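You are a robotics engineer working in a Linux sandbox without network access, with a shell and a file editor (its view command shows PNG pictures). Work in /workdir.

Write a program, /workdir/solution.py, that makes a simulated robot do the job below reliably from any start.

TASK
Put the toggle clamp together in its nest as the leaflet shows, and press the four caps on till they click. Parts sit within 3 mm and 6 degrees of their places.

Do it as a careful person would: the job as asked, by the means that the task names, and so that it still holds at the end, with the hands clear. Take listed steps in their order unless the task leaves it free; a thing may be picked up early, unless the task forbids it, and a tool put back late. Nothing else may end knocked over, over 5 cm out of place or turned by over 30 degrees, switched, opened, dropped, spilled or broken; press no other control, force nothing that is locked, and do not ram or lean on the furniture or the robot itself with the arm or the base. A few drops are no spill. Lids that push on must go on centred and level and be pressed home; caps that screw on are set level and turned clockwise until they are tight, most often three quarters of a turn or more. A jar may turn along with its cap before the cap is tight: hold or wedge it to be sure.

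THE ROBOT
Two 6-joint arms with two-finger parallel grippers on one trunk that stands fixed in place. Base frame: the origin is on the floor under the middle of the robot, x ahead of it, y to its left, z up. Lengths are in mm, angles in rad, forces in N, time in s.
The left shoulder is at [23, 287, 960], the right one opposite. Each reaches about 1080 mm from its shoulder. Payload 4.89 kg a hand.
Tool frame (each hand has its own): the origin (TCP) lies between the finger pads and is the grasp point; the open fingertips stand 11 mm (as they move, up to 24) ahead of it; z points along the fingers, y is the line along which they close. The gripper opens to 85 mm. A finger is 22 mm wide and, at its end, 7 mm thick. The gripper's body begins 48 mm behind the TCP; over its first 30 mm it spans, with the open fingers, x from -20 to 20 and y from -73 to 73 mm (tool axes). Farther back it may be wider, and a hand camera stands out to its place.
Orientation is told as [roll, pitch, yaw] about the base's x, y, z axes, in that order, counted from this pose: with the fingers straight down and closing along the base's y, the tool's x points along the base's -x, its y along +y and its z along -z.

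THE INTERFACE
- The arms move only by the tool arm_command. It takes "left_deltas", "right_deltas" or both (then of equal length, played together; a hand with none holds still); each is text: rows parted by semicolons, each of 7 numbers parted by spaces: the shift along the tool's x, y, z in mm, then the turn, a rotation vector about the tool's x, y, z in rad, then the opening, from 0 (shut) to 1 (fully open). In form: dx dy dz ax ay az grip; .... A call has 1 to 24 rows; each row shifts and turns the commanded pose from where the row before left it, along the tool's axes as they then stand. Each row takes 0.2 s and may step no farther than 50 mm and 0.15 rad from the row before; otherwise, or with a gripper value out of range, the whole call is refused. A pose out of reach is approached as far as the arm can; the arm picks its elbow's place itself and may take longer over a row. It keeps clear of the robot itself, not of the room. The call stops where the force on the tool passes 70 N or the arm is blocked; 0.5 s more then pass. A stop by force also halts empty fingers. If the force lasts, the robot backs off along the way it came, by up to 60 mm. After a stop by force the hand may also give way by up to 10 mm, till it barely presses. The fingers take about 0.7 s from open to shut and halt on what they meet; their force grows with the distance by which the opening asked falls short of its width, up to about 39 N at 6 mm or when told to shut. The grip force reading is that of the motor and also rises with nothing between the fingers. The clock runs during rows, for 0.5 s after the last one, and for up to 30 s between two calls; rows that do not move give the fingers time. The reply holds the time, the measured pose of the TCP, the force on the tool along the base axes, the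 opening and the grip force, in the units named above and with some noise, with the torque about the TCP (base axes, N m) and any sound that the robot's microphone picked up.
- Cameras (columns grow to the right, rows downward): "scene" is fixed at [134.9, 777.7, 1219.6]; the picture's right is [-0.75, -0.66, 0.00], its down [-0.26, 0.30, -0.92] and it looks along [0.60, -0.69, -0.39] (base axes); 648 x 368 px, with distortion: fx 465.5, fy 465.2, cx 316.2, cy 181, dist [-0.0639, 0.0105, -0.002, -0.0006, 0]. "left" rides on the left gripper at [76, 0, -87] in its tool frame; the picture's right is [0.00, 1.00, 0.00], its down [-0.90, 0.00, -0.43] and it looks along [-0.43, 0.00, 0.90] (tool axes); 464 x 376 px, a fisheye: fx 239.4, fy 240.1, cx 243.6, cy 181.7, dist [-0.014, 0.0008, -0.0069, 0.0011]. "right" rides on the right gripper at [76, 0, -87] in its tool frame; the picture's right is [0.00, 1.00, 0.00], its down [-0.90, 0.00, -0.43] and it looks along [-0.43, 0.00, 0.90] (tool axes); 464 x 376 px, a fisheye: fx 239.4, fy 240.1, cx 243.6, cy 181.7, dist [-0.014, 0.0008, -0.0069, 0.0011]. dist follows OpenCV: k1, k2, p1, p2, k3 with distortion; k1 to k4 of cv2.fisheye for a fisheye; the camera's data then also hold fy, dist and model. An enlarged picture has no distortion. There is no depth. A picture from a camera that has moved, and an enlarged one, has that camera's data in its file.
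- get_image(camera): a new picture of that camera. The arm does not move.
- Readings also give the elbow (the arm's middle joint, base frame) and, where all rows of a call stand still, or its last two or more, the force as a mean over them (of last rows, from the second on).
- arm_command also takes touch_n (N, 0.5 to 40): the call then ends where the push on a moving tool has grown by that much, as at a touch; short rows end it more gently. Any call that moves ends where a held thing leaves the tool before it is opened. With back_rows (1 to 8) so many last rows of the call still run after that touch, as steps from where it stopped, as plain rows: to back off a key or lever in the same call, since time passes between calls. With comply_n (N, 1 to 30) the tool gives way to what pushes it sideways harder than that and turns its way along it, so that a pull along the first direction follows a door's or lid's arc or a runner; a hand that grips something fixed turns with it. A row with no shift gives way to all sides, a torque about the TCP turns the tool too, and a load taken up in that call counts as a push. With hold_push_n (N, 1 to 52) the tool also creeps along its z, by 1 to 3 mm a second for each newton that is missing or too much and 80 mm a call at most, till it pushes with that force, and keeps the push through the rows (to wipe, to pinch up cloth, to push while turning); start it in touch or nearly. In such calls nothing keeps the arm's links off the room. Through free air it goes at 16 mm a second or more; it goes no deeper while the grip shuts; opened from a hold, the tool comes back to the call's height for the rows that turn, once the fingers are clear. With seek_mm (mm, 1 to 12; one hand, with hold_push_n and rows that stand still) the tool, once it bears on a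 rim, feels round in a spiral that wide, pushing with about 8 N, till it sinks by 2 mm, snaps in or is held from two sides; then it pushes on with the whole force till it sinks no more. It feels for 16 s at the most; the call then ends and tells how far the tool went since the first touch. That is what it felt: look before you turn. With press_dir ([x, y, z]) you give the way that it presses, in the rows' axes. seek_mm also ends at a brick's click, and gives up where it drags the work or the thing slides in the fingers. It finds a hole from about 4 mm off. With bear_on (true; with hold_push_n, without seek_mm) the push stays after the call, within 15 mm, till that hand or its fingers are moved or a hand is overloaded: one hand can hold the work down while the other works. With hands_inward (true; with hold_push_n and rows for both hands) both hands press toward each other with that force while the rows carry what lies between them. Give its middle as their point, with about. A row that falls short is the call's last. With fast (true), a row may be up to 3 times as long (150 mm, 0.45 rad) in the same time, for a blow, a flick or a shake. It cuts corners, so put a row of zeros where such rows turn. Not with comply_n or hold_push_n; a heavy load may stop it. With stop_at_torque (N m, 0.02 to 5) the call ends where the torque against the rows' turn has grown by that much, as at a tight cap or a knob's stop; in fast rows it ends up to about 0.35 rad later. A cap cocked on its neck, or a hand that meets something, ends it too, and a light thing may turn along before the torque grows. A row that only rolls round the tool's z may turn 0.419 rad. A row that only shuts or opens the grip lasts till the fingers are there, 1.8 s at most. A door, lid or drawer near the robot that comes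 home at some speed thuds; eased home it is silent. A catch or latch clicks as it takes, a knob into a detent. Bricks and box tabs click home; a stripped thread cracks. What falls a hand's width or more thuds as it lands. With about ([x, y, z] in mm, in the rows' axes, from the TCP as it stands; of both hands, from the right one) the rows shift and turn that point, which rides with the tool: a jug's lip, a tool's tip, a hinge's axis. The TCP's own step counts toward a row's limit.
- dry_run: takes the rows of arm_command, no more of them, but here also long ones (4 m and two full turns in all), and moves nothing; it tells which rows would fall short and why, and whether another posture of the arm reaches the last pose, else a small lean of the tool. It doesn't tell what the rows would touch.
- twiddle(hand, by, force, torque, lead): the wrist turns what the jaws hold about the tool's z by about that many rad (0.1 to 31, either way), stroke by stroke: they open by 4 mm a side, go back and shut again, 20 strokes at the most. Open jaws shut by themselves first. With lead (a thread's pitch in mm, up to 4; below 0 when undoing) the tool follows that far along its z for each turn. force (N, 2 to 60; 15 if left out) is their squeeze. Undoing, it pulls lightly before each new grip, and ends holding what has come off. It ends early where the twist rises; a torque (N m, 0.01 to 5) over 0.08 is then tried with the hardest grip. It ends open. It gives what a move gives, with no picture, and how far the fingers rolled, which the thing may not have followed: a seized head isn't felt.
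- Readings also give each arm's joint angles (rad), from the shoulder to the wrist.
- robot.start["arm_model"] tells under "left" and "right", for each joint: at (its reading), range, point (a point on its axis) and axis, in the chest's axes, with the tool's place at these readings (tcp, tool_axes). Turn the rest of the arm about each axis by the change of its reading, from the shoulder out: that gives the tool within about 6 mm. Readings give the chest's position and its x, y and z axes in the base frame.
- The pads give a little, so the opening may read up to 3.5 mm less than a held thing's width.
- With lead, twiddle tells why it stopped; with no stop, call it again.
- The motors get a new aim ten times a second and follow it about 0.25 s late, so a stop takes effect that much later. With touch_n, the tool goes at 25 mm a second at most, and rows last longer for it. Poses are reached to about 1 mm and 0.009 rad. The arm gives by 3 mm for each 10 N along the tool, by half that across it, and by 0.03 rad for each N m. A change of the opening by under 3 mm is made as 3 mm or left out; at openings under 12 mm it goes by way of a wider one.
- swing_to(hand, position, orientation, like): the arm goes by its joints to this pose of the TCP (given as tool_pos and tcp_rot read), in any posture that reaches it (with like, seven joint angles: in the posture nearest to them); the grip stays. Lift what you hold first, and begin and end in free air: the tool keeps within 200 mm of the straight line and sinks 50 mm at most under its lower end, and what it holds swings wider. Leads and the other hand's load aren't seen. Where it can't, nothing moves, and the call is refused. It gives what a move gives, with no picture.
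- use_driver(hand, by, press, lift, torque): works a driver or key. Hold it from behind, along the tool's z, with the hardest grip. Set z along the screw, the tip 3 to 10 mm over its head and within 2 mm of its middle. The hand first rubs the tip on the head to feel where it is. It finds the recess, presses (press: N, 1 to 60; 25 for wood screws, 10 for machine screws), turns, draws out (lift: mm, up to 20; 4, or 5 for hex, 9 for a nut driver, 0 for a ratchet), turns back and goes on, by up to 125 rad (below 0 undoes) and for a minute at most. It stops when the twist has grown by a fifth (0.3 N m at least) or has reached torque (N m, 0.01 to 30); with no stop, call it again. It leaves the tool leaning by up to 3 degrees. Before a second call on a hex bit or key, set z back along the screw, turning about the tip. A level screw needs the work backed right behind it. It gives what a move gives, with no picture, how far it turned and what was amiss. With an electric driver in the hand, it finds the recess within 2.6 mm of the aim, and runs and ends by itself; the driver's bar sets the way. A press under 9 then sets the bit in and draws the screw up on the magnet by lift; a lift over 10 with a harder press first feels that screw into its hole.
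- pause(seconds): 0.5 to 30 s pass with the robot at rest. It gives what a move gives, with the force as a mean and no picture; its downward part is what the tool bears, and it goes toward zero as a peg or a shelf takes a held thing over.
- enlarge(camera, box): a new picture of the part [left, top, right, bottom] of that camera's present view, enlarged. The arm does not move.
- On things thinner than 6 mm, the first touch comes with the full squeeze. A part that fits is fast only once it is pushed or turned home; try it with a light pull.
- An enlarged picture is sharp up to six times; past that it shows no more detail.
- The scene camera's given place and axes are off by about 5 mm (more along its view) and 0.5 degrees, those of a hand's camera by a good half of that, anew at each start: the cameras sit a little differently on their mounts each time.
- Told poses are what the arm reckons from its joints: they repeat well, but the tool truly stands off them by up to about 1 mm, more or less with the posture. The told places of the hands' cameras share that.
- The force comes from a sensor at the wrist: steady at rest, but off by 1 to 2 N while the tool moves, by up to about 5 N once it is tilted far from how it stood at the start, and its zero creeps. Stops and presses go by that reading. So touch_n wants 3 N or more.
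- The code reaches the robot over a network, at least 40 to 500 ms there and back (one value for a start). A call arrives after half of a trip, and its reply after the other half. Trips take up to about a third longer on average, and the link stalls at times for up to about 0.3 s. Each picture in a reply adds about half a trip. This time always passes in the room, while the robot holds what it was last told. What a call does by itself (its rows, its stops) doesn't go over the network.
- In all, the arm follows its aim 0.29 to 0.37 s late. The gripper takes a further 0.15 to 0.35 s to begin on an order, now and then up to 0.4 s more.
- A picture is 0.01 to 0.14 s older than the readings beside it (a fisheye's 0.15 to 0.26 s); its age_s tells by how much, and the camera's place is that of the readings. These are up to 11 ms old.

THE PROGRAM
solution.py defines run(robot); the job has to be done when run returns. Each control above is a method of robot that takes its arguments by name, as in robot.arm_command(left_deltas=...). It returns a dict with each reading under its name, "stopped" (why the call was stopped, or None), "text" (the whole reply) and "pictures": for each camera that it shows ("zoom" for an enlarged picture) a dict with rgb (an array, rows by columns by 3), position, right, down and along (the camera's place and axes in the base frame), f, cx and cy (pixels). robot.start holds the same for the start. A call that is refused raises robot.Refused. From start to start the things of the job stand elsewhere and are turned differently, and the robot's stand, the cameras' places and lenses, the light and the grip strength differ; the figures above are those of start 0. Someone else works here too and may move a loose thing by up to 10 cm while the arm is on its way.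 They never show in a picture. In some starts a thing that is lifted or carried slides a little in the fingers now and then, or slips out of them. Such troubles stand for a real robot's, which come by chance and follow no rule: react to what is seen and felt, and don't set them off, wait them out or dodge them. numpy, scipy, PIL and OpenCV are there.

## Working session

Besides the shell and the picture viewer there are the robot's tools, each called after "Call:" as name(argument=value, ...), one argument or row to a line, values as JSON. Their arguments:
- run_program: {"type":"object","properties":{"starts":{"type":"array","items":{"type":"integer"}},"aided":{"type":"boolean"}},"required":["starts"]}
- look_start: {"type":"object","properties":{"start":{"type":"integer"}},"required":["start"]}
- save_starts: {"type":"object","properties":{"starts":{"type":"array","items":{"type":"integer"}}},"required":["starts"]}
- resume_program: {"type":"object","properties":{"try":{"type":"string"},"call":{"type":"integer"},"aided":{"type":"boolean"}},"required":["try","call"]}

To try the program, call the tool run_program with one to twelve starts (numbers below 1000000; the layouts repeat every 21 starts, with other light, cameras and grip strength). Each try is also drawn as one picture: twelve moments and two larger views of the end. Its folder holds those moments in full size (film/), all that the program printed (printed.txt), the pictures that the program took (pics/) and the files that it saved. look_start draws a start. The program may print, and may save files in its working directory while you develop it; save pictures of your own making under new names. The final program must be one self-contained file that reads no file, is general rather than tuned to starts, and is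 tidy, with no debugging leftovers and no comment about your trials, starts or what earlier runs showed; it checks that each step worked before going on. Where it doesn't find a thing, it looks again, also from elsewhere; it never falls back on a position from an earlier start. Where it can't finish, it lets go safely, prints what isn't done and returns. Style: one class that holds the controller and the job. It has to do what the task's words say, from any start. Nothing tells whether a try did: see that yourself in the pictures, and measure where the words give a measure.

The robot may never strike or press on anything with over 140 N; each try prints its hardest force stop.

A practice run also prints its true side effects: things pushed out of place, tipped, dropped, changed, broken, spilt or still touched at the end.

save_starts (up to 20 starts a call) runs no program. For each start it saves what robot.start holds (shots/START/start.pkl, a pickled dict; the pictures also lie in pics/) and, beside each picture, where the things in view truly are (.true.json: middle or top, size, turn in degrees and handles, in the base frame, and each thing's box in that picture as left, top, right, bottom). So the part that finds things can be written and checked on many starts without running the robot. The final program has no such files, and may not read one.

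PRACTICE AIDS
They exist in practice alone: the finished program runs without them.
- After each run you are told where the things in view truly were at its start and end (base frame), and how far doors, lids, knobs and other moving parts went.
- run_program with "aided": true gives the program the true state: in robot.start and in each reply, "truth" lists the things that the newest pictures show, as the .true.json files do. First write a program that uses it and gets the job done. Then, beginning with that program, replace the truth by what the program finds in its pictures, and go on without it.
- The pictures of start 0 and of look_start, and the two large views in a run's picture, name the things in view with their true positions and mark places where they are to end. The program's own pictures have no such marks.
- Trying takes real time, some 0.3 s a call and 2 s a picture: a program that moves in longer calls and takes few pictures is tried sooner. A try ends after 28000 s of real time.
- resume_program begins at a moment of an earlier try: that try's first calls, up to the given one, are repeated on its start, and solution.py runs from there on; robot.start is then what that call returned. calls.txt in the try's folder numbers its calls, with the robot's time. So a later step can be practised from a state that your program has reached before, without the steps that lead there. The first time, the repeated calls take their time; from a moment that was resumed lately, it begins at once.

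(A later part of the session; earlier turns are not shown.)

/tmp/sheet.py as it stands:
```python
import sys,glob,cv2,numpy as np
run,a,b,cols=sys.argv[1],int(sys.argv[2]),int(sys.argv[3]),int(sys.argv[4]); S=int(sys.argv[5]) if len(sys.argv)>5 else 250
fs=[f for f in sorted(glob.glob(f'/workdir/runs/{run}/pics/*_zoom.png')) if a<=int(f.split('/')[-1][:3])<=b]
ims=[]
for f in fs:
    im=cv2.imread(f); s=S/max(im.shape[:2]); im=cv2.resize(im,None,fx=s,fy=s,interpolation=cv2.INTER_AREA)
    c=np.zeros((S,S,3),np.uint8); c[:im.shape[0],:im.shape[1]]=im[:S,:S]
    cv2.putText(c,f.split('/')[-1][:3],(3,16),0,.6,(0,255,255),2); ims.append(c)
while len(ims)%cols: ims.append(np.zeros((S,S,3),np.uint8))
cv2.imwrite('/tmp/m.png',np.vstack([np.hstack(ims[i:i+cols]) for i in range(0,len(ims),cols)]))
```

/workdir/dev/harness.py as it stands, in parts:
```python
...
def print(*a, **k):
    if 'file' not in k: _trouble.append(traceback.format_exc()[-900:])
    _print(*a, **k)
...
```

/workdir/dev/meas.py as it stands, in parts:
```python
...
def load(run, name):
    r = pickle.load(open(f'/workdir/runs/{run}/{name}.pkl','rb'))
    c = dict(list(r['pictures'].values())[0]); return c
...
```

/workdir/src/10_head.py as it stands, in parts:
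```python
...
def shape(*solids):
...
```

Call:
run_program(
  starts=[184,189,180,117,118,119,120,121,124,155],
)

```text
start 184: the program ran to its end; ended at 1021 s after 452 calls; force stops 0; side effects: none; picture: runs/025_start184/film.png
truly, at the start (base frame, mm): pivot pin middle [970.0, -474.0, 758.0], turned -38.0 degrees; pivot pin middle [656.0, -104.0, 758.0], turned -10.0 degrees; pivot pin middle [665.0, -309.0, 758.0], turned 161.0 degrees; pivot pin middle [677.0, -374.0, 758.0], turned -32.0 degrees; lower base cheek middle [919.0, 363.0, 758.0], turned 80.0 degrees; toggle link middle [895.0, -383.0, 760.0], turned -92.0 degrees; bronze bush middle [745.0, -466.0, 747.0], turned 122.0 degrees; upper base cheek middle [890.0, 218.0, 773.0], turned -94.0 degrees; toggle link middle [894.0, -435.0, 760.0], turned -92.0 degrees; bronze bush middle [805.0, -478.0, 747.0], turned 0.0 degrees; clamp arm middle [686.0, 408.0, 746.0], turned 112.0 degrees; clamp handle middle [687.0, 13.0, 749.0], turned -104.0 degrees; clamp spindle middle [632.0, 167.0, 748.0], turned -26.0 degrees; push cap middle [821.0, 49.0, 754.0], turned 39.0 degrees; push cap middle [630.0, -483.0, 746.0], turned 151.0 degrees; push cap middle [808.0, -150.0, 754.0], turned -15.0 degrees
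truly, at the end (base frame, mm): pivot pin middle [788.0, -30.0, 779.0], turned -5.0 degrees; pivot pin middle [821.0, -29.0, 779.0], turned 170.0 degrees; pivot pin middle [856.0, -30.0, 779.0], turned -10.0 degrees; lower base cheek middle [819.0, -55.0, 762.0], turned -90.0 degrees; toggle link middle [839.0, -30.0, 770.0], turned -91.0 degrees; bronze bush middle [789.0, -30.0, 778.0], turned 26.0 degrees; upper base cheek middle [820.0, -55.0, 794.0], turned -90.0 degrees; toggle link middle [839.0, -30.0, 786.0], turned -91.0 degrees; bronze bush middle [855.0, -80.0, 778.0], turned -94.0 degrees; clamp arm middle [855.0, -96.0, 778.0], turned -90.0 degrees; clamp handle middle [805.0, 32.0, 778.0], turned -90.0 degrees; clamp spindle middle [826.0, -160.0, 778.0], turned -89.0 degrees; push cap middle [821.0, -29.0, 795.0], turned -7.0 degrees; push cap middle [854.0, -80.0, 795.0], turned -165.0 degrees; push cap middle [856.0, -30.0, 795.0], turned -12.0 degrees; push cap middle [788.0, -30.0, 795.0], turned -118.0 degrees
The clamp is assembled and its four caps have clicked.

start 189: the program ran to its end; ended at 1130 s after 479 calls; force stops 0; side effects: none; picture: runs/025_start189/film.png
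truly, at the start (base frame, mm): pivot pin middle [855.0, -235.0, 766.0], turned -61.0 degrees; pivot pin middle [980.0, -284.0, 758.0], turned -113.0 degrees; pivot pin middle [818.0, -292.0, 766.0], turned -51.0 degrees; pivot pin middle [628.0, -10.0, 758.0], turned 136.0 degrees; lower base cheek middle [765.0, 451.0, 742.0], turned 77.0 degrees; toggle link middle [894.0, -340.0, 760.0], turned -91.0 degrees; bronze bush middle [612.0, -211.0, 746.0], turned 164.0 degrees; upper base cheek middle [915.0, 306.0, 773.0], turned -86.0 degrees; toggle link middle [893.0, -392.0, 760.0], turned -91.0 degrees; bronze bush middle [816.0, -354.0, 754.0], turned -177.0 degrees; clamp arm middle [685.0, 431.0, 746.0], turned 7.0 degrees; clamp handle middle [658.0, -457.0, 749.0], turned -110.0 degrees; clamp spindle middle [658.0, 247.0, 748.0], turned 17.0 degrees; push cap middle [693.0, -327.0, 746.0], turned 83.0 degrees; push cap middle [607.0, -55.0, 746.0], turned 178.0 degrees; push cap middle [629.0, -250.0, 746.0], turned -113.0 degrees
truly, at the end (base frame, mm): pivot pin middle [822.0, 21.0, 779.0], turned -34.0 degrees; pivot pin middle [857.0, 20.0, 779.0], turned -34.0 degrees; pivot pin middle [788.0, 20.0, 779.0], turned 135.0 degrees; lower base cheek middle [819.0, -5.0, 762.0], turned -90.0 degrees; toggle link middle [839.0, 20.0, 770.0], turned -92.0 degrees; bronze bush middle [789.0, 20.0, 778.0], turned 178.0 degrees; upper base cheek middle [819.0, -5.0, 794.0], turned -91.0 degrees; toggle link middle [839.0, 20.0, 786.0], turned -91.0 degrees; bronze bush middle [854.0, -30.0, 778.0], turned -147.0 degrees; clamp arm middle [854.0, -46.0, 778.0], turned -91.0 degrees; clamp handle middle [806.0, 82.0, 778.0], turned -91.0 degrees; clamp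 spindle middle [825.0, -110.0, 778.0], turned -91.0 degrees; push cap middle [857.0, 20.0, 795.0], turned 113.0 degrees; push cap middle [788.0, 20.0, 795.0], turned -165.0 degrees; push cap middle [822.0, 21.0, 795.0], turned -90.0 degrees; push cap middle [854.0, -30.0, 795.0], turned 78.0 degrees
The clamp is assembled and its four caps have clicked.

start 180: the program ran to its end; ended at 1432 s after 609 calls; force stops 0; side effects: none; picture: runs/025_start180/film.png
truly, at the start (base frame, mm): pivot pin middle [899.0, -267.0, 758.0], turned -130.0 degrees; pivot pin middle [996.0, -173.0, 758.0], turned 137.0 degrees; pivot pin middle [761.0, -368.0, 758.0], turned -117.0 degrees; pivot pin middle [865.0, -204.0, 766.0], turned -112.0 degrees; lower base cheek middle [779.0, 60.0, 742.0], turned -155.0 degrees; toggle link middle [943.0, -428.0, 760.0], turned -90.0 degrees; bronze bush middle [900.0, 3.0, 754.0], turned 158.0 degrees; upper base cheek middle [925.0, 162.0, 773.0], turned -85.0 degrees; toggle link middle [943.0, -480.0, 760.0], turned -90.0 degrees; bronze bush middle [675.0, -442.0, 746.0], turned 56.0 degrees; clamp arm middle [660.0, 127.0, 746.0], turned 114.0 degrees; clamp handle middle [684.0, -290.0, 749.0], turned -97.0 degrees; clamp spindle middle [797.0, 250.0, 748.0], turned 1.0 degrees; push cap middle [881.0, -111.0, 754.0], turned 96.0 degrees; push cap middle [1008.0, -224.0, 746.0], turned -157.0 degrees; push cap middle [815.0, -486.0, 754.0], turned 121.0 degrees
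truly, at the end (base frame, mm): pivot pin middle [906.0, -80.0, 779.0], turned -123.0 degrees; pivot pin middle [904.0, -130.0, 779.0], turned -102.0 degrees; lower base cheek middle [869.0, -105.0, 762.0], turned -90.0 degrees; toggle link middle [889.0, -79.0, 770.0], turned -91.0 degrees; upper base cheek middle [869.0, -105.0, 794.0], turned -90.0 degrees; toggle link middle [889.0, -80.0, 786.0], turned -92.0 degrees; bronze bush middle [904.0, -130.0, 778.0], turned 77.0 degrees; clamp arm middle [905.0, -147.0, 778.0], turned -90.0 degrees; clamp handle middle [856.0, -18.0, 778.0], turned -91.0 degrees; clamp spindle middle [875.0, -211.0, 778.0], turned -90.0 degrees; push cap middle [904.0, -130.0, 795.0], turned 129.0 degrees; push cap middle [871.0, -79.0, 795.0], turned -149.0 degrees; push cap middle [906.0, -80.0, 795.0], turned 169.0 degrees; push cap middle [838.0, -80.0, 795.0], turned 122.0 degrees
The clamp is assembled and its four caps have clicked.

start 117: the program ran to its end; ended at 1140 s after 462 calls; force stops 0; side effects: none; picture: runs/025_start117/film.png
truly, at the start (base frame, mm): pivot pin middle [899.0, -267.0, 758.0], turned -130.0 degrees; pivot pin middle [996.0, -173.0, 758.0], turned 137.0 degrees; pivot pin middle [761.0, -368.0, 758.0], turned -117.0 degrees; pivot pin middle [865.0, -204.0, 766.0], turned -112.0 degrees; lower base cheek middle [779.0, 60.0, 742.0], turned -155.0 degrees; toggle link middle [943.0, -428.0, 760.0], turned -90.0 degrees; bronze bush middle [900.0, 3.0, 754.0], turned 158.0 degrees; upper base cheek middle [925.0, 162.0, 773.0], turned -85.0 degrees; toggle link middle [943.0, -480.0, 760.0], turned -90.0 degrees; bronze bush middle [675.0, -442.0, 746.0], turned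 56.0 degrees; clamp arm middle [660.0, 127.0, 746.0], turned 114.0 degrees; clamp handle middle [684.0, -290.0, 749.0], turned -97.0 degrees; clamp spindle middle [797.0, 250.0, 748.0], turned 1.0 degrees; push cap middle [881.0, -111.0, 754.0], turned 96.0 degrees; push cap middle [1008.0, -224.0, 746.0], turned -157.0 degrees; push cap middle [815.0, -486.0, 754.0], turned 121.0 degrees
truly, at the end (base frame, mm): pivot pin middle [906.0, -80.0, 779.0], turned -125.0 degrees; pivot pin middle [904.0, -130.0, 779.0], turned -101.0 degrees; lower base cheek middle [869.0, -105.0, 762.0], turned -90.0 degrees; toggle link middle [889.0, -79.0, 770.0], turned -92.0 degrees; upper base cheek middle [869.0, -105.0, 794.0], turned -90.0 degrees; toggle link middle [889.0, -79.0, 786.0], turned -92.0 degrees; bronze bush middle [904.0, -129.0, 778.0], turned 81.0 degrees; clamp arm middle [904.0, -146.0, 778.0], turned -90.0 degrees; clamp handle middle [855.0, -18.0, 778.0], turned -90.0 degrees; clamp spindle middle [876.0, -209.0, 778.0], turned -90.0 degrees; push cap middle [871.0, -79.0, 795.0], turned 128.0 degrees; push cap middle [906.0, -80.0, 795.0], turned -142.0 degrees; push cap middle [904.0, -130.0, 795.0], turned 144.0 degrees; push cap middle [838.0, -80.0, 795.0], turned 120.0 degrees
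The clamp is assembled and its four caps have clicked.

start 118: the program ran to its end; ended at 1094 s after 468 calls; force stops 0; side effects: none; picture: runs/025_start118/film.png
truly, at the start (base frame, mm): pivot pin middle [801.0, -522.0, 758.0], turned 56.0 degrees; pivot pin middle [718.0, -512.0, 758.0], turned -82.0 degrees; pivot pin middle [675.0, -218.0, 758.0], turned -113.0 degrees; pivot pin middle [774.0, -245.0, 758.0], turned 72.0 degrees; lower base cheek middle [710.0, 61.0, 742.0], turned -102.0 degrees; toggle link middle [946.0, -405.0, 760.0], turned -88.0 degrees; upper base cheek middle [933.0, 252.0, 773.0], turned -89.0 degrees; toggle link middle [947.0, -457.0, 760.0], turned -88.0 degrees; bronze bush middle [711.0, -96.0, 746.0], turned 107.0 degrees; clamp arm middle [764.0, 405.0, 746.0], turned 154.0 degrees; clamp handle middle [700.0, -355.0, 749.0], turned -78.0 degrees; clamp spindle middle [798.0, 237.0, 748.0], turned -16.0 degrees; push cap middle [858.0, -297.0, 754.0], turned -169.0 degrees; push cap middle [894.0, -217.0, 746.0], turned -33.0 degrees; push cap middle [893.0, 1.0, 754.0], turned 172.0 degrees; small parts board middle [890.0, -388.0, 749.0], turned -88.0 degrees
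truly, at the end (base frame, mm): pivot pin middle [906.0, -30.0, 779.0], turned 146.0 degrees; pivot pin middle [904.0, -80.0, 779.0], turned -23.0 degrees; pivot pin middle [871.0, -29.0, 779.0], turned -101.0 degrees; pivot pin middle [838.0, -30.0, 779.0], turned 87.0 degrees; lower base cheek middle [869.0, -55.0, 762.0], turned -90.0 degrees; upper base cheek middle [869.0, -55.0, 794.0], turned -90.0 degrees; toggle link middle [889.0, -29.0, 786.0], turned 89.0 degrees; bronze bush middle [838.0, -30.0, 778.0], turned 132.0 degrees; clamp arm middle [905.0, -96.0, 778.0], turned -90.0 degrees; clamp handle middle [855.0, 32.0, 778.0], turned -90.0 degrees; clamp spindle middle [875.0, -159.0, 778.0], turned -90.0 degrees; push cap middle [904.0, -80.0, 795.0], turned -85.0 degrees; push cap middle [906.0, -30.0, 795.0], turned -144.0 degrees; push cap middle [871.0, -29.0, 795.0], turned -23.0 degrees; push cap middle [838.0, -30.0, 795.0], turned -156.0 degrees
The clamp is assembled and its four caps have clicked.

start 119: the program ran to its end; ended at 983 s after 434 calls; force stops 0; side effects: none; picture: runs/025_start119/film.png
truly, at the start (base frame, mm): pivot pin middle [931.0, -261.0, 758.0], turned -95.0 degrees; pivot pin middle [719.0, -463.0, 745.0], turned 118.0 degrees; pivot pin middle [758.0, -530.0, 758.0], turned 102.0 degrees; pivot pin middle [651.0, -309.0, 758.0], turned -139.0 degrees; lower base cheek middle [939.0, 345.0, 745.0], turned 45.0 degrees; toggle link middle [887.0, -420.0, 760.0], turned -88.0 degrees; bronze bush middle [835.0, -178.0, 754.0], turned 26.0 degrees; upper base cheek middle [896.0, 177.0, 773.0], turned -92.0 degrees; toggle link middle [888.0, -472.0, 760.0], turned -88.0 degrees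; bronze bush middle [687.0, -465.0, 746.0], turned 67.0 degrees; clamp arm middle [812.0, 217.0, 746.0], turned -88.0 degrees; clamp handle middle [652.0, -367.0, 749.0], turned 177.0 degrees; clamp spindle middle [643.0, 214.0, 748.0], turned 18.0 degrees; push cap middle [618.0, -56.0, 746.0], turned 140.0 degrees; push cap middle [917.0, -157.0, 746.0], turned 68.0 degrees; push cap middle [1035.0, -399.0, 746.0], turned 5.0 degrees
truly, at the end (base frame, mm): pivot pin middle [788.0, -80.0, 779.0], turned -79.0 degrees; pivot pin middle [856.0, -80.0, 779.0], turned -33.0 degrees; pivot pin middle [854.0, -130.0, 779.0], turned 123.0 degrees; pivot pin middle [821.0, -79.0, 779.0], turned -124.0 degrees; lower base cheek middle [819.0, -105.0, 762.0], turned -90.0 degrees; toggle link middle [839.0, -79.0, 770.0], turned -91.0 degrees; bronze bush middle [788.0, -80.0, 778.0], turned 37.0 degrees; upper base cheek middle [819.0, -105.0, 794.0], turned -90.0 degrees; toggle link middle [839.0, -80.0, 786.0], turned -91.0 degrees; bronze bush middle [854.0, -130.0, 778.0], turned 100.0 degrees; clamp arm middle [854.0, -146.0, 778.0], turned -90.0 degrees; clamp handle middle [805.0, -19.0, 778.0], turned -90.0 degrees; clamp spindle middle [825.0, -210.0, 778.0], turned -90.0 degrees; push cap middle [821.0, -79.0, 795.0], turned 128.0 degrees; push cap middle [788.0, -80.0, 795.0], turned 63.0 degrees; push cap middle [856.0, -80.0, 795.0], turned -15.0 degrees
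The clamp is assembled and its four caps have clicked.

start 120: the program ran to its end; ended at 1114 s after 486 calls; force stops 0; side effects: none; picture: runs/025_start120/film.png
truly, at the start (base frame, mm): pivot pin middle [689.0, -192.0, 758.0], turned -172.0 degrees; pivot pin middle [884.0, -182.0, 745.0], turned -179.0 degrees; pivot pin middle [869.0, -45.0, 766.0], turned 83.0 degrees; pivot pin middle [821.0, -359.0, 766.0], turned -66.0 degrees; lower base cheek middle [970.0, 463.0, 745.0], turned -86.0 degrees; toggle link middle [893.0, -328.0, 760.0], turned -90.0 degrees; bronze bush middle [851.0, 49.0, 754.0], turned -115.0 degrees; upper base cheek middle [895.0, 298.0, 773.0], turned -90.0 degrees; toggle link middle [893.0, -380.0, 760.0], turned -90.0 degrees; clamp arm middle [760.0, 271.0, 746.0], turned -102.0 degrees; clamp handle middle [683.0, -396.0, 749.0], turned 107.0 degrees; clamp spindle middle [629.0, 304.0, 748.0], turned 14.0 degrees; push cap middle [624.0, 46.0, 746.0], turned -5.0 degrees; push cap middle [690.0, -57.0, 746.0], turned -169.0 degrees; push cap middle [795.0, -442.0, 746.0], turned -9.0 degrees; push cap middle [845.0, -172.0, 746.0], turned 34.0 degrees
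truly, at the end (base frame, mm): pivot pin middle [856.0, 20.0, 779.0], turned -147.0 degrees; pivot pin middle [821.0, 21.0, 779.0], turned 9.0 degrees; pivot pin middle [854.0, -30.0, 779.0], turned -42.0 degrees; lower base cheek middle [819.0, -5.0, 762.0], turned -90.0 degrees; toggle link middle [839.0, 21.0, 770.0], turned -92.0 degrees; upper base cheek middle [820.0, -5.0, 794.0], turned -90.0 degrees; toggle link middle [839.0, 21.0, 786.0], turned -92.0 degrees; clamp arm middle [854.0, -46.0, 778.0], turned -91.0 degrees; clamp handle middle [805.0, 82.0, 778.0], turned -90.0 degrees; clamp spindle middle [824.0, -109.0, 778.0], turned -90.0 degrees; push cap middle [856.0, 20.0, 795.0], turned 5.0 degrees; push cap middle [788.0, 20.0, 795.0], turned -149.0 degrees; push cap middle [854.0, -30.0, 795.0], turned 44.0 degrees; push cap middle [821.0, 21.0, 795.0], turned 47.0 degrees
The clamp is assembled and its four caps have clicked.

start 121: the program ran to its end; ended at 1395 s after 610 calls; force stops 0; side effects: none; picture: runs/025_start121/film.png
truly, at the start (base frame, mm): pivot pin middle [970.0, -474.0, 758.0], turned -38.0 degrees; pivot pin middle [656.0, -104.0, 758.0], turned -10.0 degrees; pivot pin middle [665.0, -309.0, 758.0], turned 161.0 degrees; pivot pin middle [677.0, -374.0, 758.0], turned -32.0 degrees; lower base cheek middle [919.0, 363.0, 758.0], turned 80.0 degrees; toggle link middle [895.0, -383.0, 760.0], turned -92.0 degrees; bronze bush middle [745.0, -466.0, 747.0], turned 122.0 degrees; upper base cheek middle [890.0, 218.0, 773.0], turned -94.0 degrees; toggle link middle [894.0, -435.0, 760.0], turned -92.0 degrees; bronze bush middle [805.0, -478.0, 747.0], turned 0.0 degrees; clamp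 arm middle [686.0, 408.0, 746.0], turned 112.0 degrees; clamp handle middle [687.0, 13.0, 749.0], turned -104.0 degrees; clamp spindle middle [632.0, 167.0, 748.0], turned -26.0 degrees; push cap middle [821.0, 49.0, 754.0], turned 39.0 degrees; push cap middle [630.0, -483.0, 746.0], turned 151.0 degrees; push cap middle [926.0, -46.0, 746.0], turned -115.0 degrees
truly, at the end (base frame, mm): pivot pin middle [789.0, -30.0, 779.0], turned -11.0 degrees; pivot pin middle [821.0, -29.0, 779.0], turned 167.0 degrees; pivot pin middle [856.0, -30.0, 779.0], turned -14.0 degrees; lower base cheek middle [819.0, -55.0, 762.0], turned -90.0 degrees; toggle link middle [839.0, -29.0, 770.0], turned -92.0 degrees; bronze bush middle [854.0, -80.0, 778.0], turned 110.0 degrees; upper base cheek middle [819.0, -55.0, 794.0], turned -90.0 degrees; toggle link middle [838.0, -29.0, 786.0], turned -91.0 degrees; bronze bush middle [789.0, -30.0, 778.0], turned -131.0 degrees; clamp arm middle [854.0, -96.0, 778.0], turned -90.0 degrees; clamp handle middle [804.0, 31.0, 778.0], turned -89.0 degrees; clamp spindle middle [826.0, -160.0, 778.0], turned -90.0 degrees; push cap middle [856.0, -30.0, 795.0], turned -41.0 degrees; push cap middle [854.0, -80.0, 795.0], turned -175.0 degrees; push cap middle [821.0, -29.0, 795.0], turned 136.0 degrees; push cap middle [789.0, -30.0, 795.0], turned -117.0 degrees
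The clamp is assembled and its four caps have clicked.

start 124: the program ran to its end; ended at 1017 s after 425 calls; force stops 0; side effects: none; picture: runs/025_start124/film.png
truly, at the start (base frame, mm): pivot pin middle [706.0, -185.0, 758.0], turned 116.0 degrees; pivot pin middle [705.0, -134.0, 758.0], turned -18.0 degrees; pivot pin middle [734.0, -281.0, 758.0], turned -95.0 degrees; pivot pin middle [669.0, -121.0, 758.0], turned -13.0 degrees; lower base cheek middle [752.0, 351.0, 742.0], turned 1.0 degrees; toggle link middle [924.0, -328.0, 760.0], turned -97.0 degrees; bronze bush middle [1030.0, -441.0, 746.0], turned -44.0 degrees; upper base cheek middle [873.0, 316.0, 773.0], turned -103.0 degrees; toggle link middle [918.0, -380.0, 760.0], turned -97.0 degrees; bronze bush middle [917.0, -143.0, 746.0], turned -14.0 degrees; clamp arm middle [652.0, 62.0, 746.0], turned -145.0 degrees; clamp handle middle [620.0, -332.0, 749.0], turned -61.0 degrees; clamp spindle middle [677.0, 231.0, 748.0], turned -4.0 degrees; push cap middle [869.0, -468.0, 746.0], turned 53.0 degrees; push cap middle [826.0, -9.0, 754.0], turned 88.0 degrees; push cap middle [937.0, -87.0, 746.0], turned -108.0 degrees
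truly, at the end (base frame, mm): pivot pin middle [856.0, 20.0, 779.0], turned 129.0 degrees; pivot pin middle [788.0, 20.0, 779.0], turned -9.0 degrees; pivot pin middle [854.0, -30.0, 779.0], turned -78.0 degrees; pivot pin middle [821.0, 21.0, 779.0], turned -9.0 degrees; lower base cheek middle [819.0, -5.0, 762.0], turned -90.0 degrees; toggle link middle [839.0, 21.0, 770.0], turned -92.0 degrees; bronze bush middle [855.0, -30.0, 778.0], turned -7.0 degrees; upper base cheek middle [819.0, -5.0, 794.0], turned -89.0 degrees; toggle link middle [839.0, 20.0, 786.0], turned -92.0 degrees; bronze bush middle [788.0, 19.0, 778.0], turned 7.0 degrees; clamp arm middle [855.0, -47.0, 778.0], turned -91.0 degrees; clamp handle middle [803.0, 81.0, 778.0], turned -88.0 degrees; clamp spindle middle [824.0, -110.0, 778.0], turned -90.0 degrees; push cap middle [854.0, -30.0, 795.0], turned 116.0 degrees; push cap middle [788.0, 20.0, 795.0], turned 137.0 degrees; push cap middle [821.0, 21.0, 795.0], turned -97.0 degrees
The clamp is assembled and its four caps have clicked.

start 155: the program ran to its end; ended at 1076 s after 436 calls; force stops 0; side effects: none; picture: runs/025_start155/film.png
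truly, at the start (base frame, mm): pivot pin middle [599.0, -275.0, 758.0], turned 16.0 degrees; pivot pin middle [840.0, -549.0, 758.0], turned 148.0 degrees; pivot pin middle [662.0, -296.0, 758.0], turned -152.0 degrees; pivot pin middle [600.0, -112.0, 758.0], turned 176.0 degrees; lower base cheek middle [680.0, 143.0, 742.0], turned -2.0 degrees; toggle link middle [874.0, -398.0, 760.0], turned -91.0 degrees; upper base cheek middle [883.0, 243.0, 773.0], turned -95.0 degrees; toggle link middle [873.0, -450.0, 760.0], turned -91.0 degrees; bronze bush middle [791.0, -371.0, 754.0], turned 135.0 degrees; clamp arm middle [779.0, 276.0, 746.0], turned -83.0 degrees; clamp handle middle [640.0, -437.0, 749.0], turned -91.0 degrees; clamp spindle middle [641.0, 273.0, 748.0], turned -19.0 degrees; push cap middle [692.0, -4.0, 746.0], turned -25.0 degrees; push cap middle [936.0, -218.0, 746.0], turned 104.0 degrees; push cap middle [692.0, -245.0, 746.0], turned -126.0 degrees; push cap middle [840.0, -97.0, 754.0], turned 139.0 degrees
truly, at the end (base frame, mm): pivot pin middle [856.0, -30.0, 779.0], turned 36.0 degrees; pivot pin middle [854.0, -80.0, 779.0], turned -123.0 degrees; pivot pin middle [821.0, -29.0, 779.0], turned -150.0 degrees; pivot pin middle [788.0, -30.0, 779.0], turned -170.0 degrees; lower base cheek middle [819.0, -55.0, 763.0], turned -90.0 degrees; toggle link middle [839.0, -30.0, 770.0], turned -92.0 degrees; upper base cheek middle [819.0, -55.0, 794.0], turned -91.0 degrees; toggle link middle [839.0, -30.0, 786.0], turned -91.0 degrees; bronze bush middle [788.0, -29.0, 778.0], turned 158.0 degrees; clamp arm middle [854.0, -97.0, 778.0], turned -91.0 degrees; clamp handle middle [806.0, 32.0, 778.0], turned -91.0 degrees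; clamp spindle middle [824.0, -161.0, 778.0], turned -90.0 degrees; push cap middle [788.0, -30.0, 795.0], turned -41.0 degrees; push cap middle [856.0, -30.0, 795.0], turned 116.0 degrees; push cap middle [854.0, -80.0, 795.0], turned -118.0 degrees; push cap middle [821.0, -29.0, 795.0], turned 105.0 degrees
The clamp is assembled and its four caps have clicked.
```

```bash
cd /workdir; cp solution.py /tmp/solution_025.py; python - <<'EOF'
import glob,json
for r in sorted(glob.glob('runs/025_start*')):
    fs=sorted(glob.glob(r+'/pics/*_zoom.json'))
    J=[(int(f.split('/')[-1][:3]),json.load(open(f))) for f in fs]
    high=[n for n,j in J if j['position'][2]>1020 and n>70]
    L=[l.split() for l in open(r+'/calls.txt') if l[0].isdigit()]
    print(r[9:],len(J),'pictures; wide looks after the survey:',high)
EOF
```

```text
start117 112 pictures; wide looks after the survey: [293, 295, 297, 301, 306, 375, 377, 381, 383]
start118 107 pictures; wide looks after the survey: [334, 337, 343, 366]
start119 98 pictures; wide looks after the survey: [305]
start120 108 pictures; wide looks after the survey: [293]
start121 127 pictures; wide looks after the survey: [377, 494]
start124 97 pictures; wide looks after the survey: []
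start155 98 pictures; wide looks after the survey: []
start180 153 pictures; wide looks after the survey: [222, 224, 228, 233, 248, 250, 252, 256, 277, 280, 286, 476, 525, 569]
start184 100 pictures; wide looks after the survey: []
start189 114 pictures; wide looks after the survey: [178]
```

```bash
cd /workdir; python /tmp/sheet.py 025_start180 190 620 12 165; cp /tmp/m.png /tmp/m180.png; python /tmp/sheet.py 025_start121 280 620 11 180; cp /tmp/m.png /tmp/m121.png
```

```text
(no output)
```

View /tmp/m180.png

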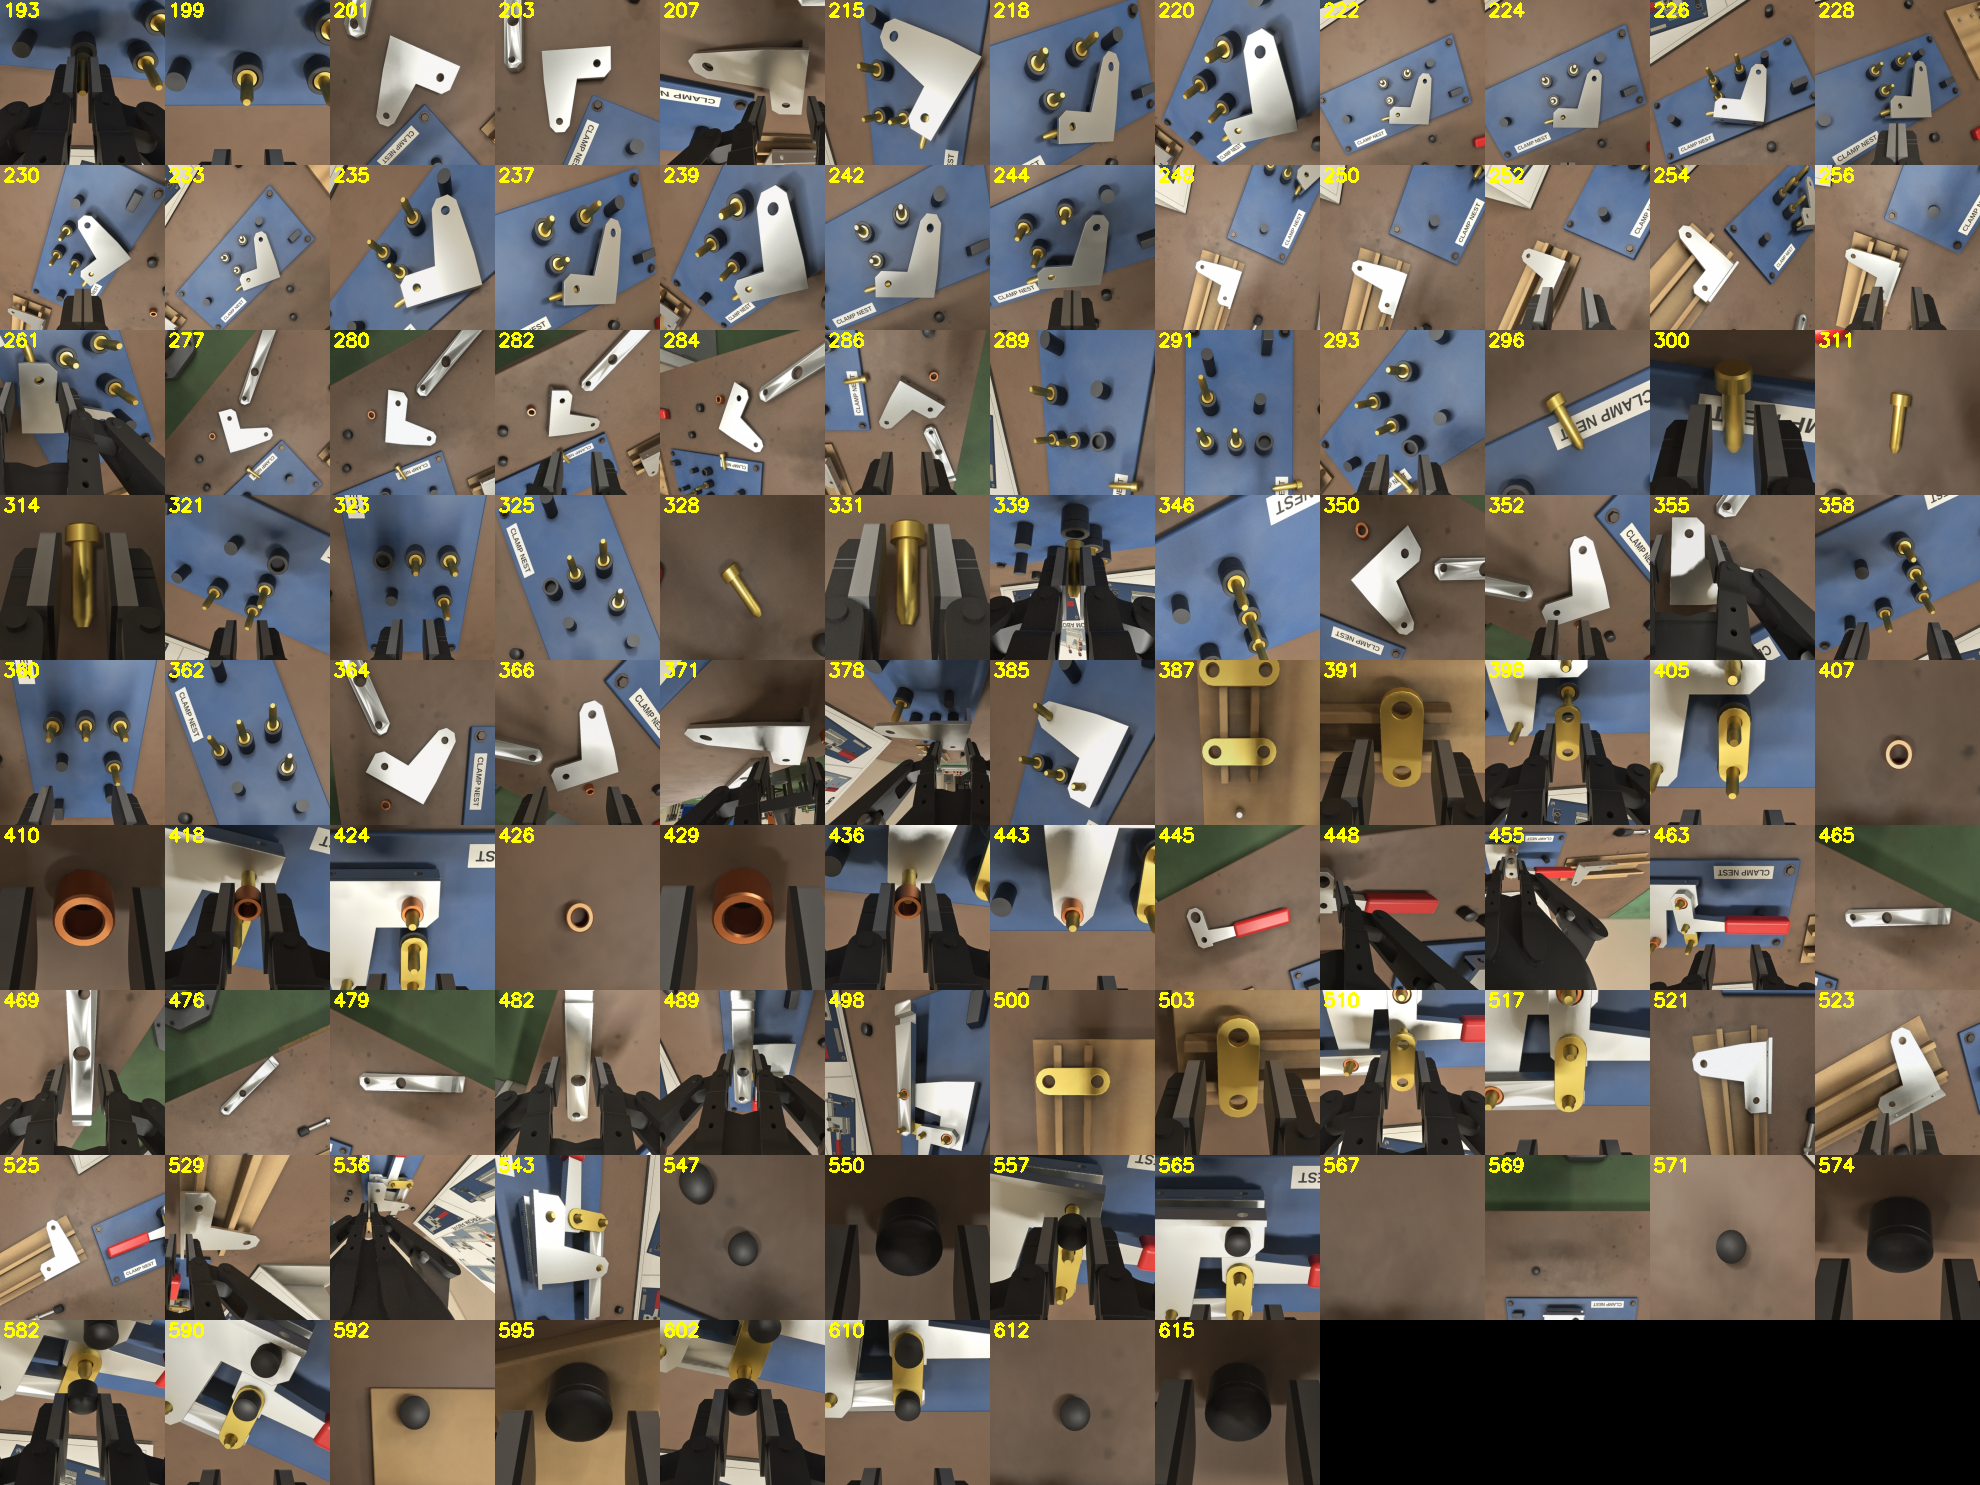

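View /tmp/m121.png

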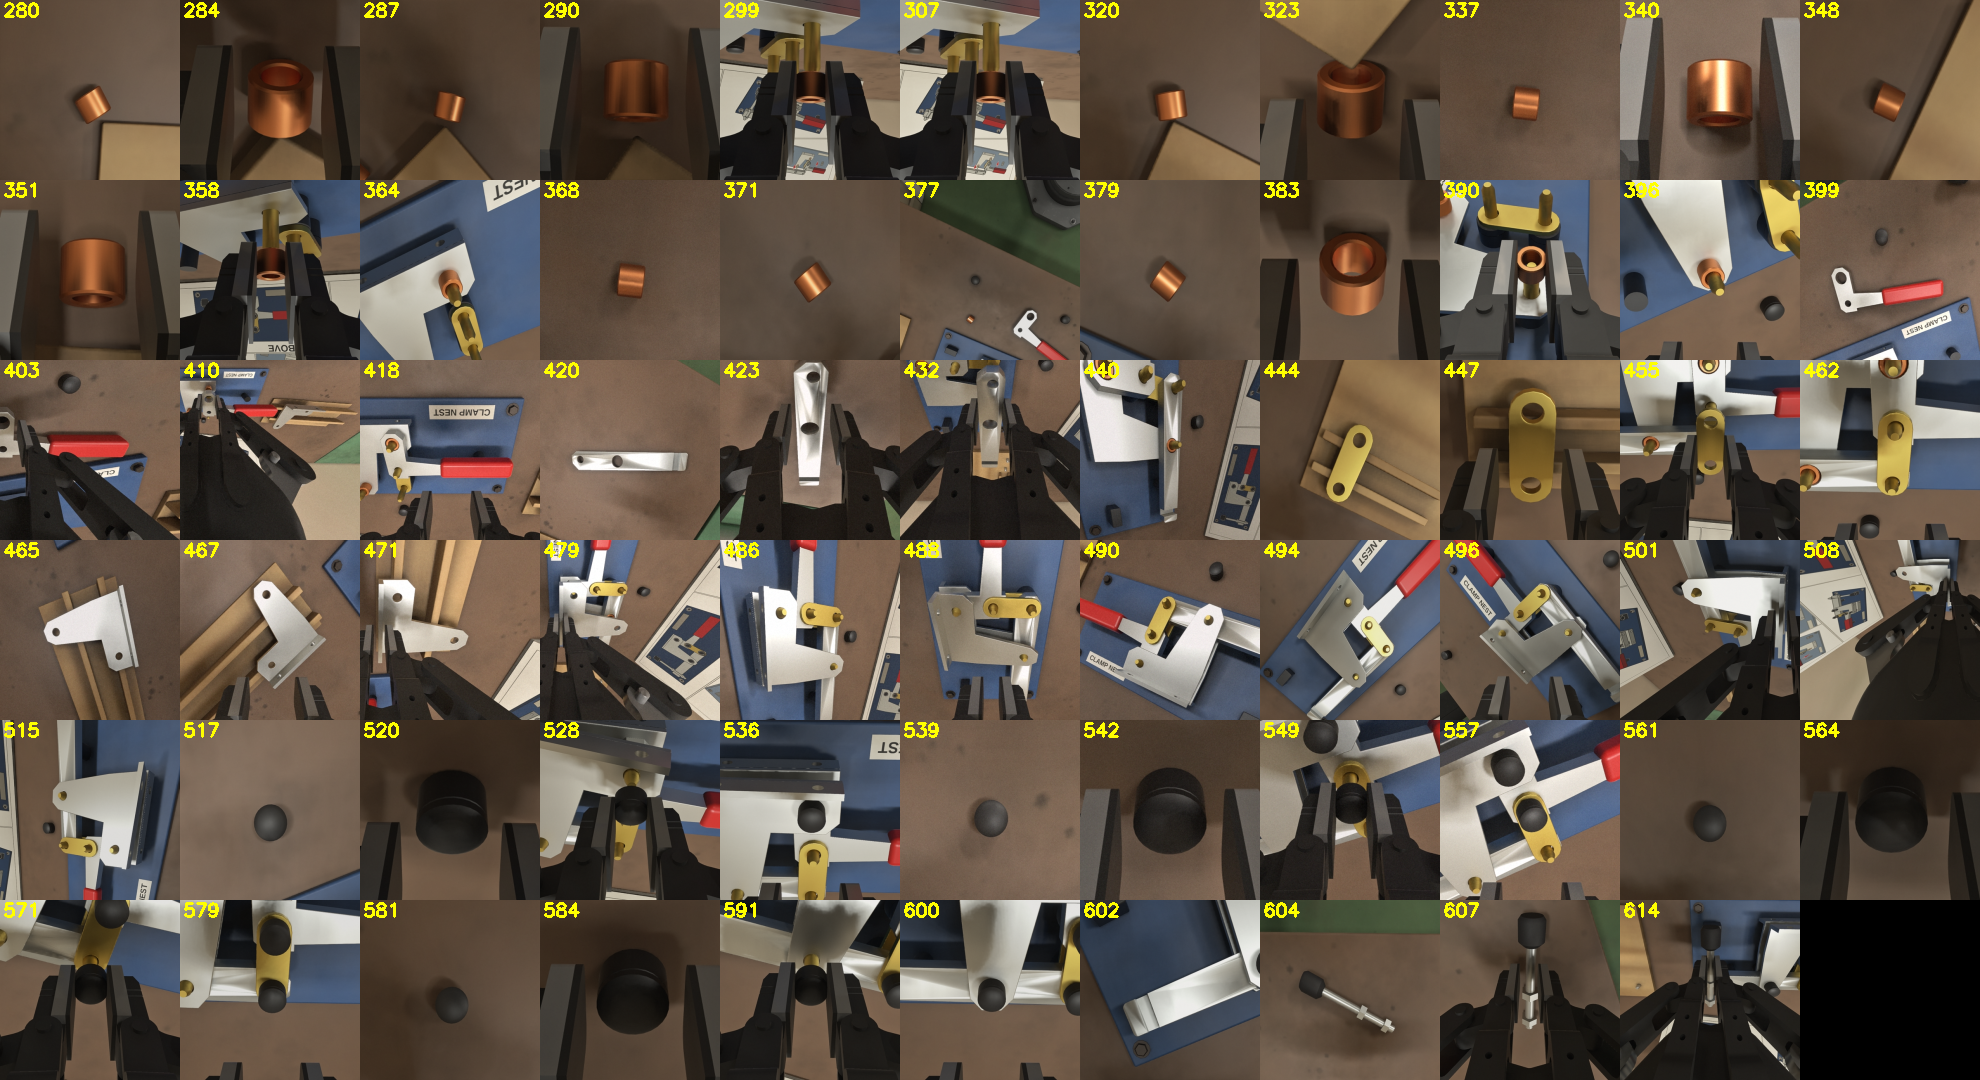

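```bash
cd /workdir; python - <<'EOF'
import glob,cv2,numpy as np
S=165; rows=[]
def row(run,a,b,n=12):
    fs=[f for f in sorted(glob.glob(f'runs/025_start{run}/pics/*_zoom.png')) if a<=int(f.split('/')[-1][:3])<=b]
    ims=[]
    for f in fs:
        im=cv2.imread(f); s=S/max(im.shape[:2]); im=cv2.resize(im,None,fx=s,fy=s,interpolation=cv2.INTER_AREA)
        c=np.zeros((S,S,3),np.uint8); c[:im.shape[0],:im.shape[1]]=im[:S,:S]
        cv2.putText(c,f"{run}:{f.split('/')[-1][:3]}",(3,16),0,.55,(0,255,255),2); ims.append(c)
    while len(ims)%n: ims.append(np.zeros((S,S,3),np.uint8))
    rows.extend(np.hstack(ims[i:i+n]) for i in range(0,len(ims),n))
row(117,262,395); row(118,300,390); row(119,280,325); row(120,262,335); row(189,150,200)
cv2.imwrite('/tmp/m.png',np.vstack(rows))
ims=[]
for r in sorted(glob.glob('runs/025_start*')):
    im=cv2.imread(r+'/film.png')[618:980,:640]; im=cv2.resize(im,None,fx=.78,fy=.78,interpolation=cv2.INTER_AREA); cv2.putText(im,r[9:],(4,18),0,.6,(0,255,255),2); ims.append(im)
ims+=[ims[0]*0]*2
cv2.imwrite('/tmp/m2.png',np.vstack([np.hstack(ims[i:i+4]) for i in range(0,12,4)]))
EOF
```

```text
(no output)
```

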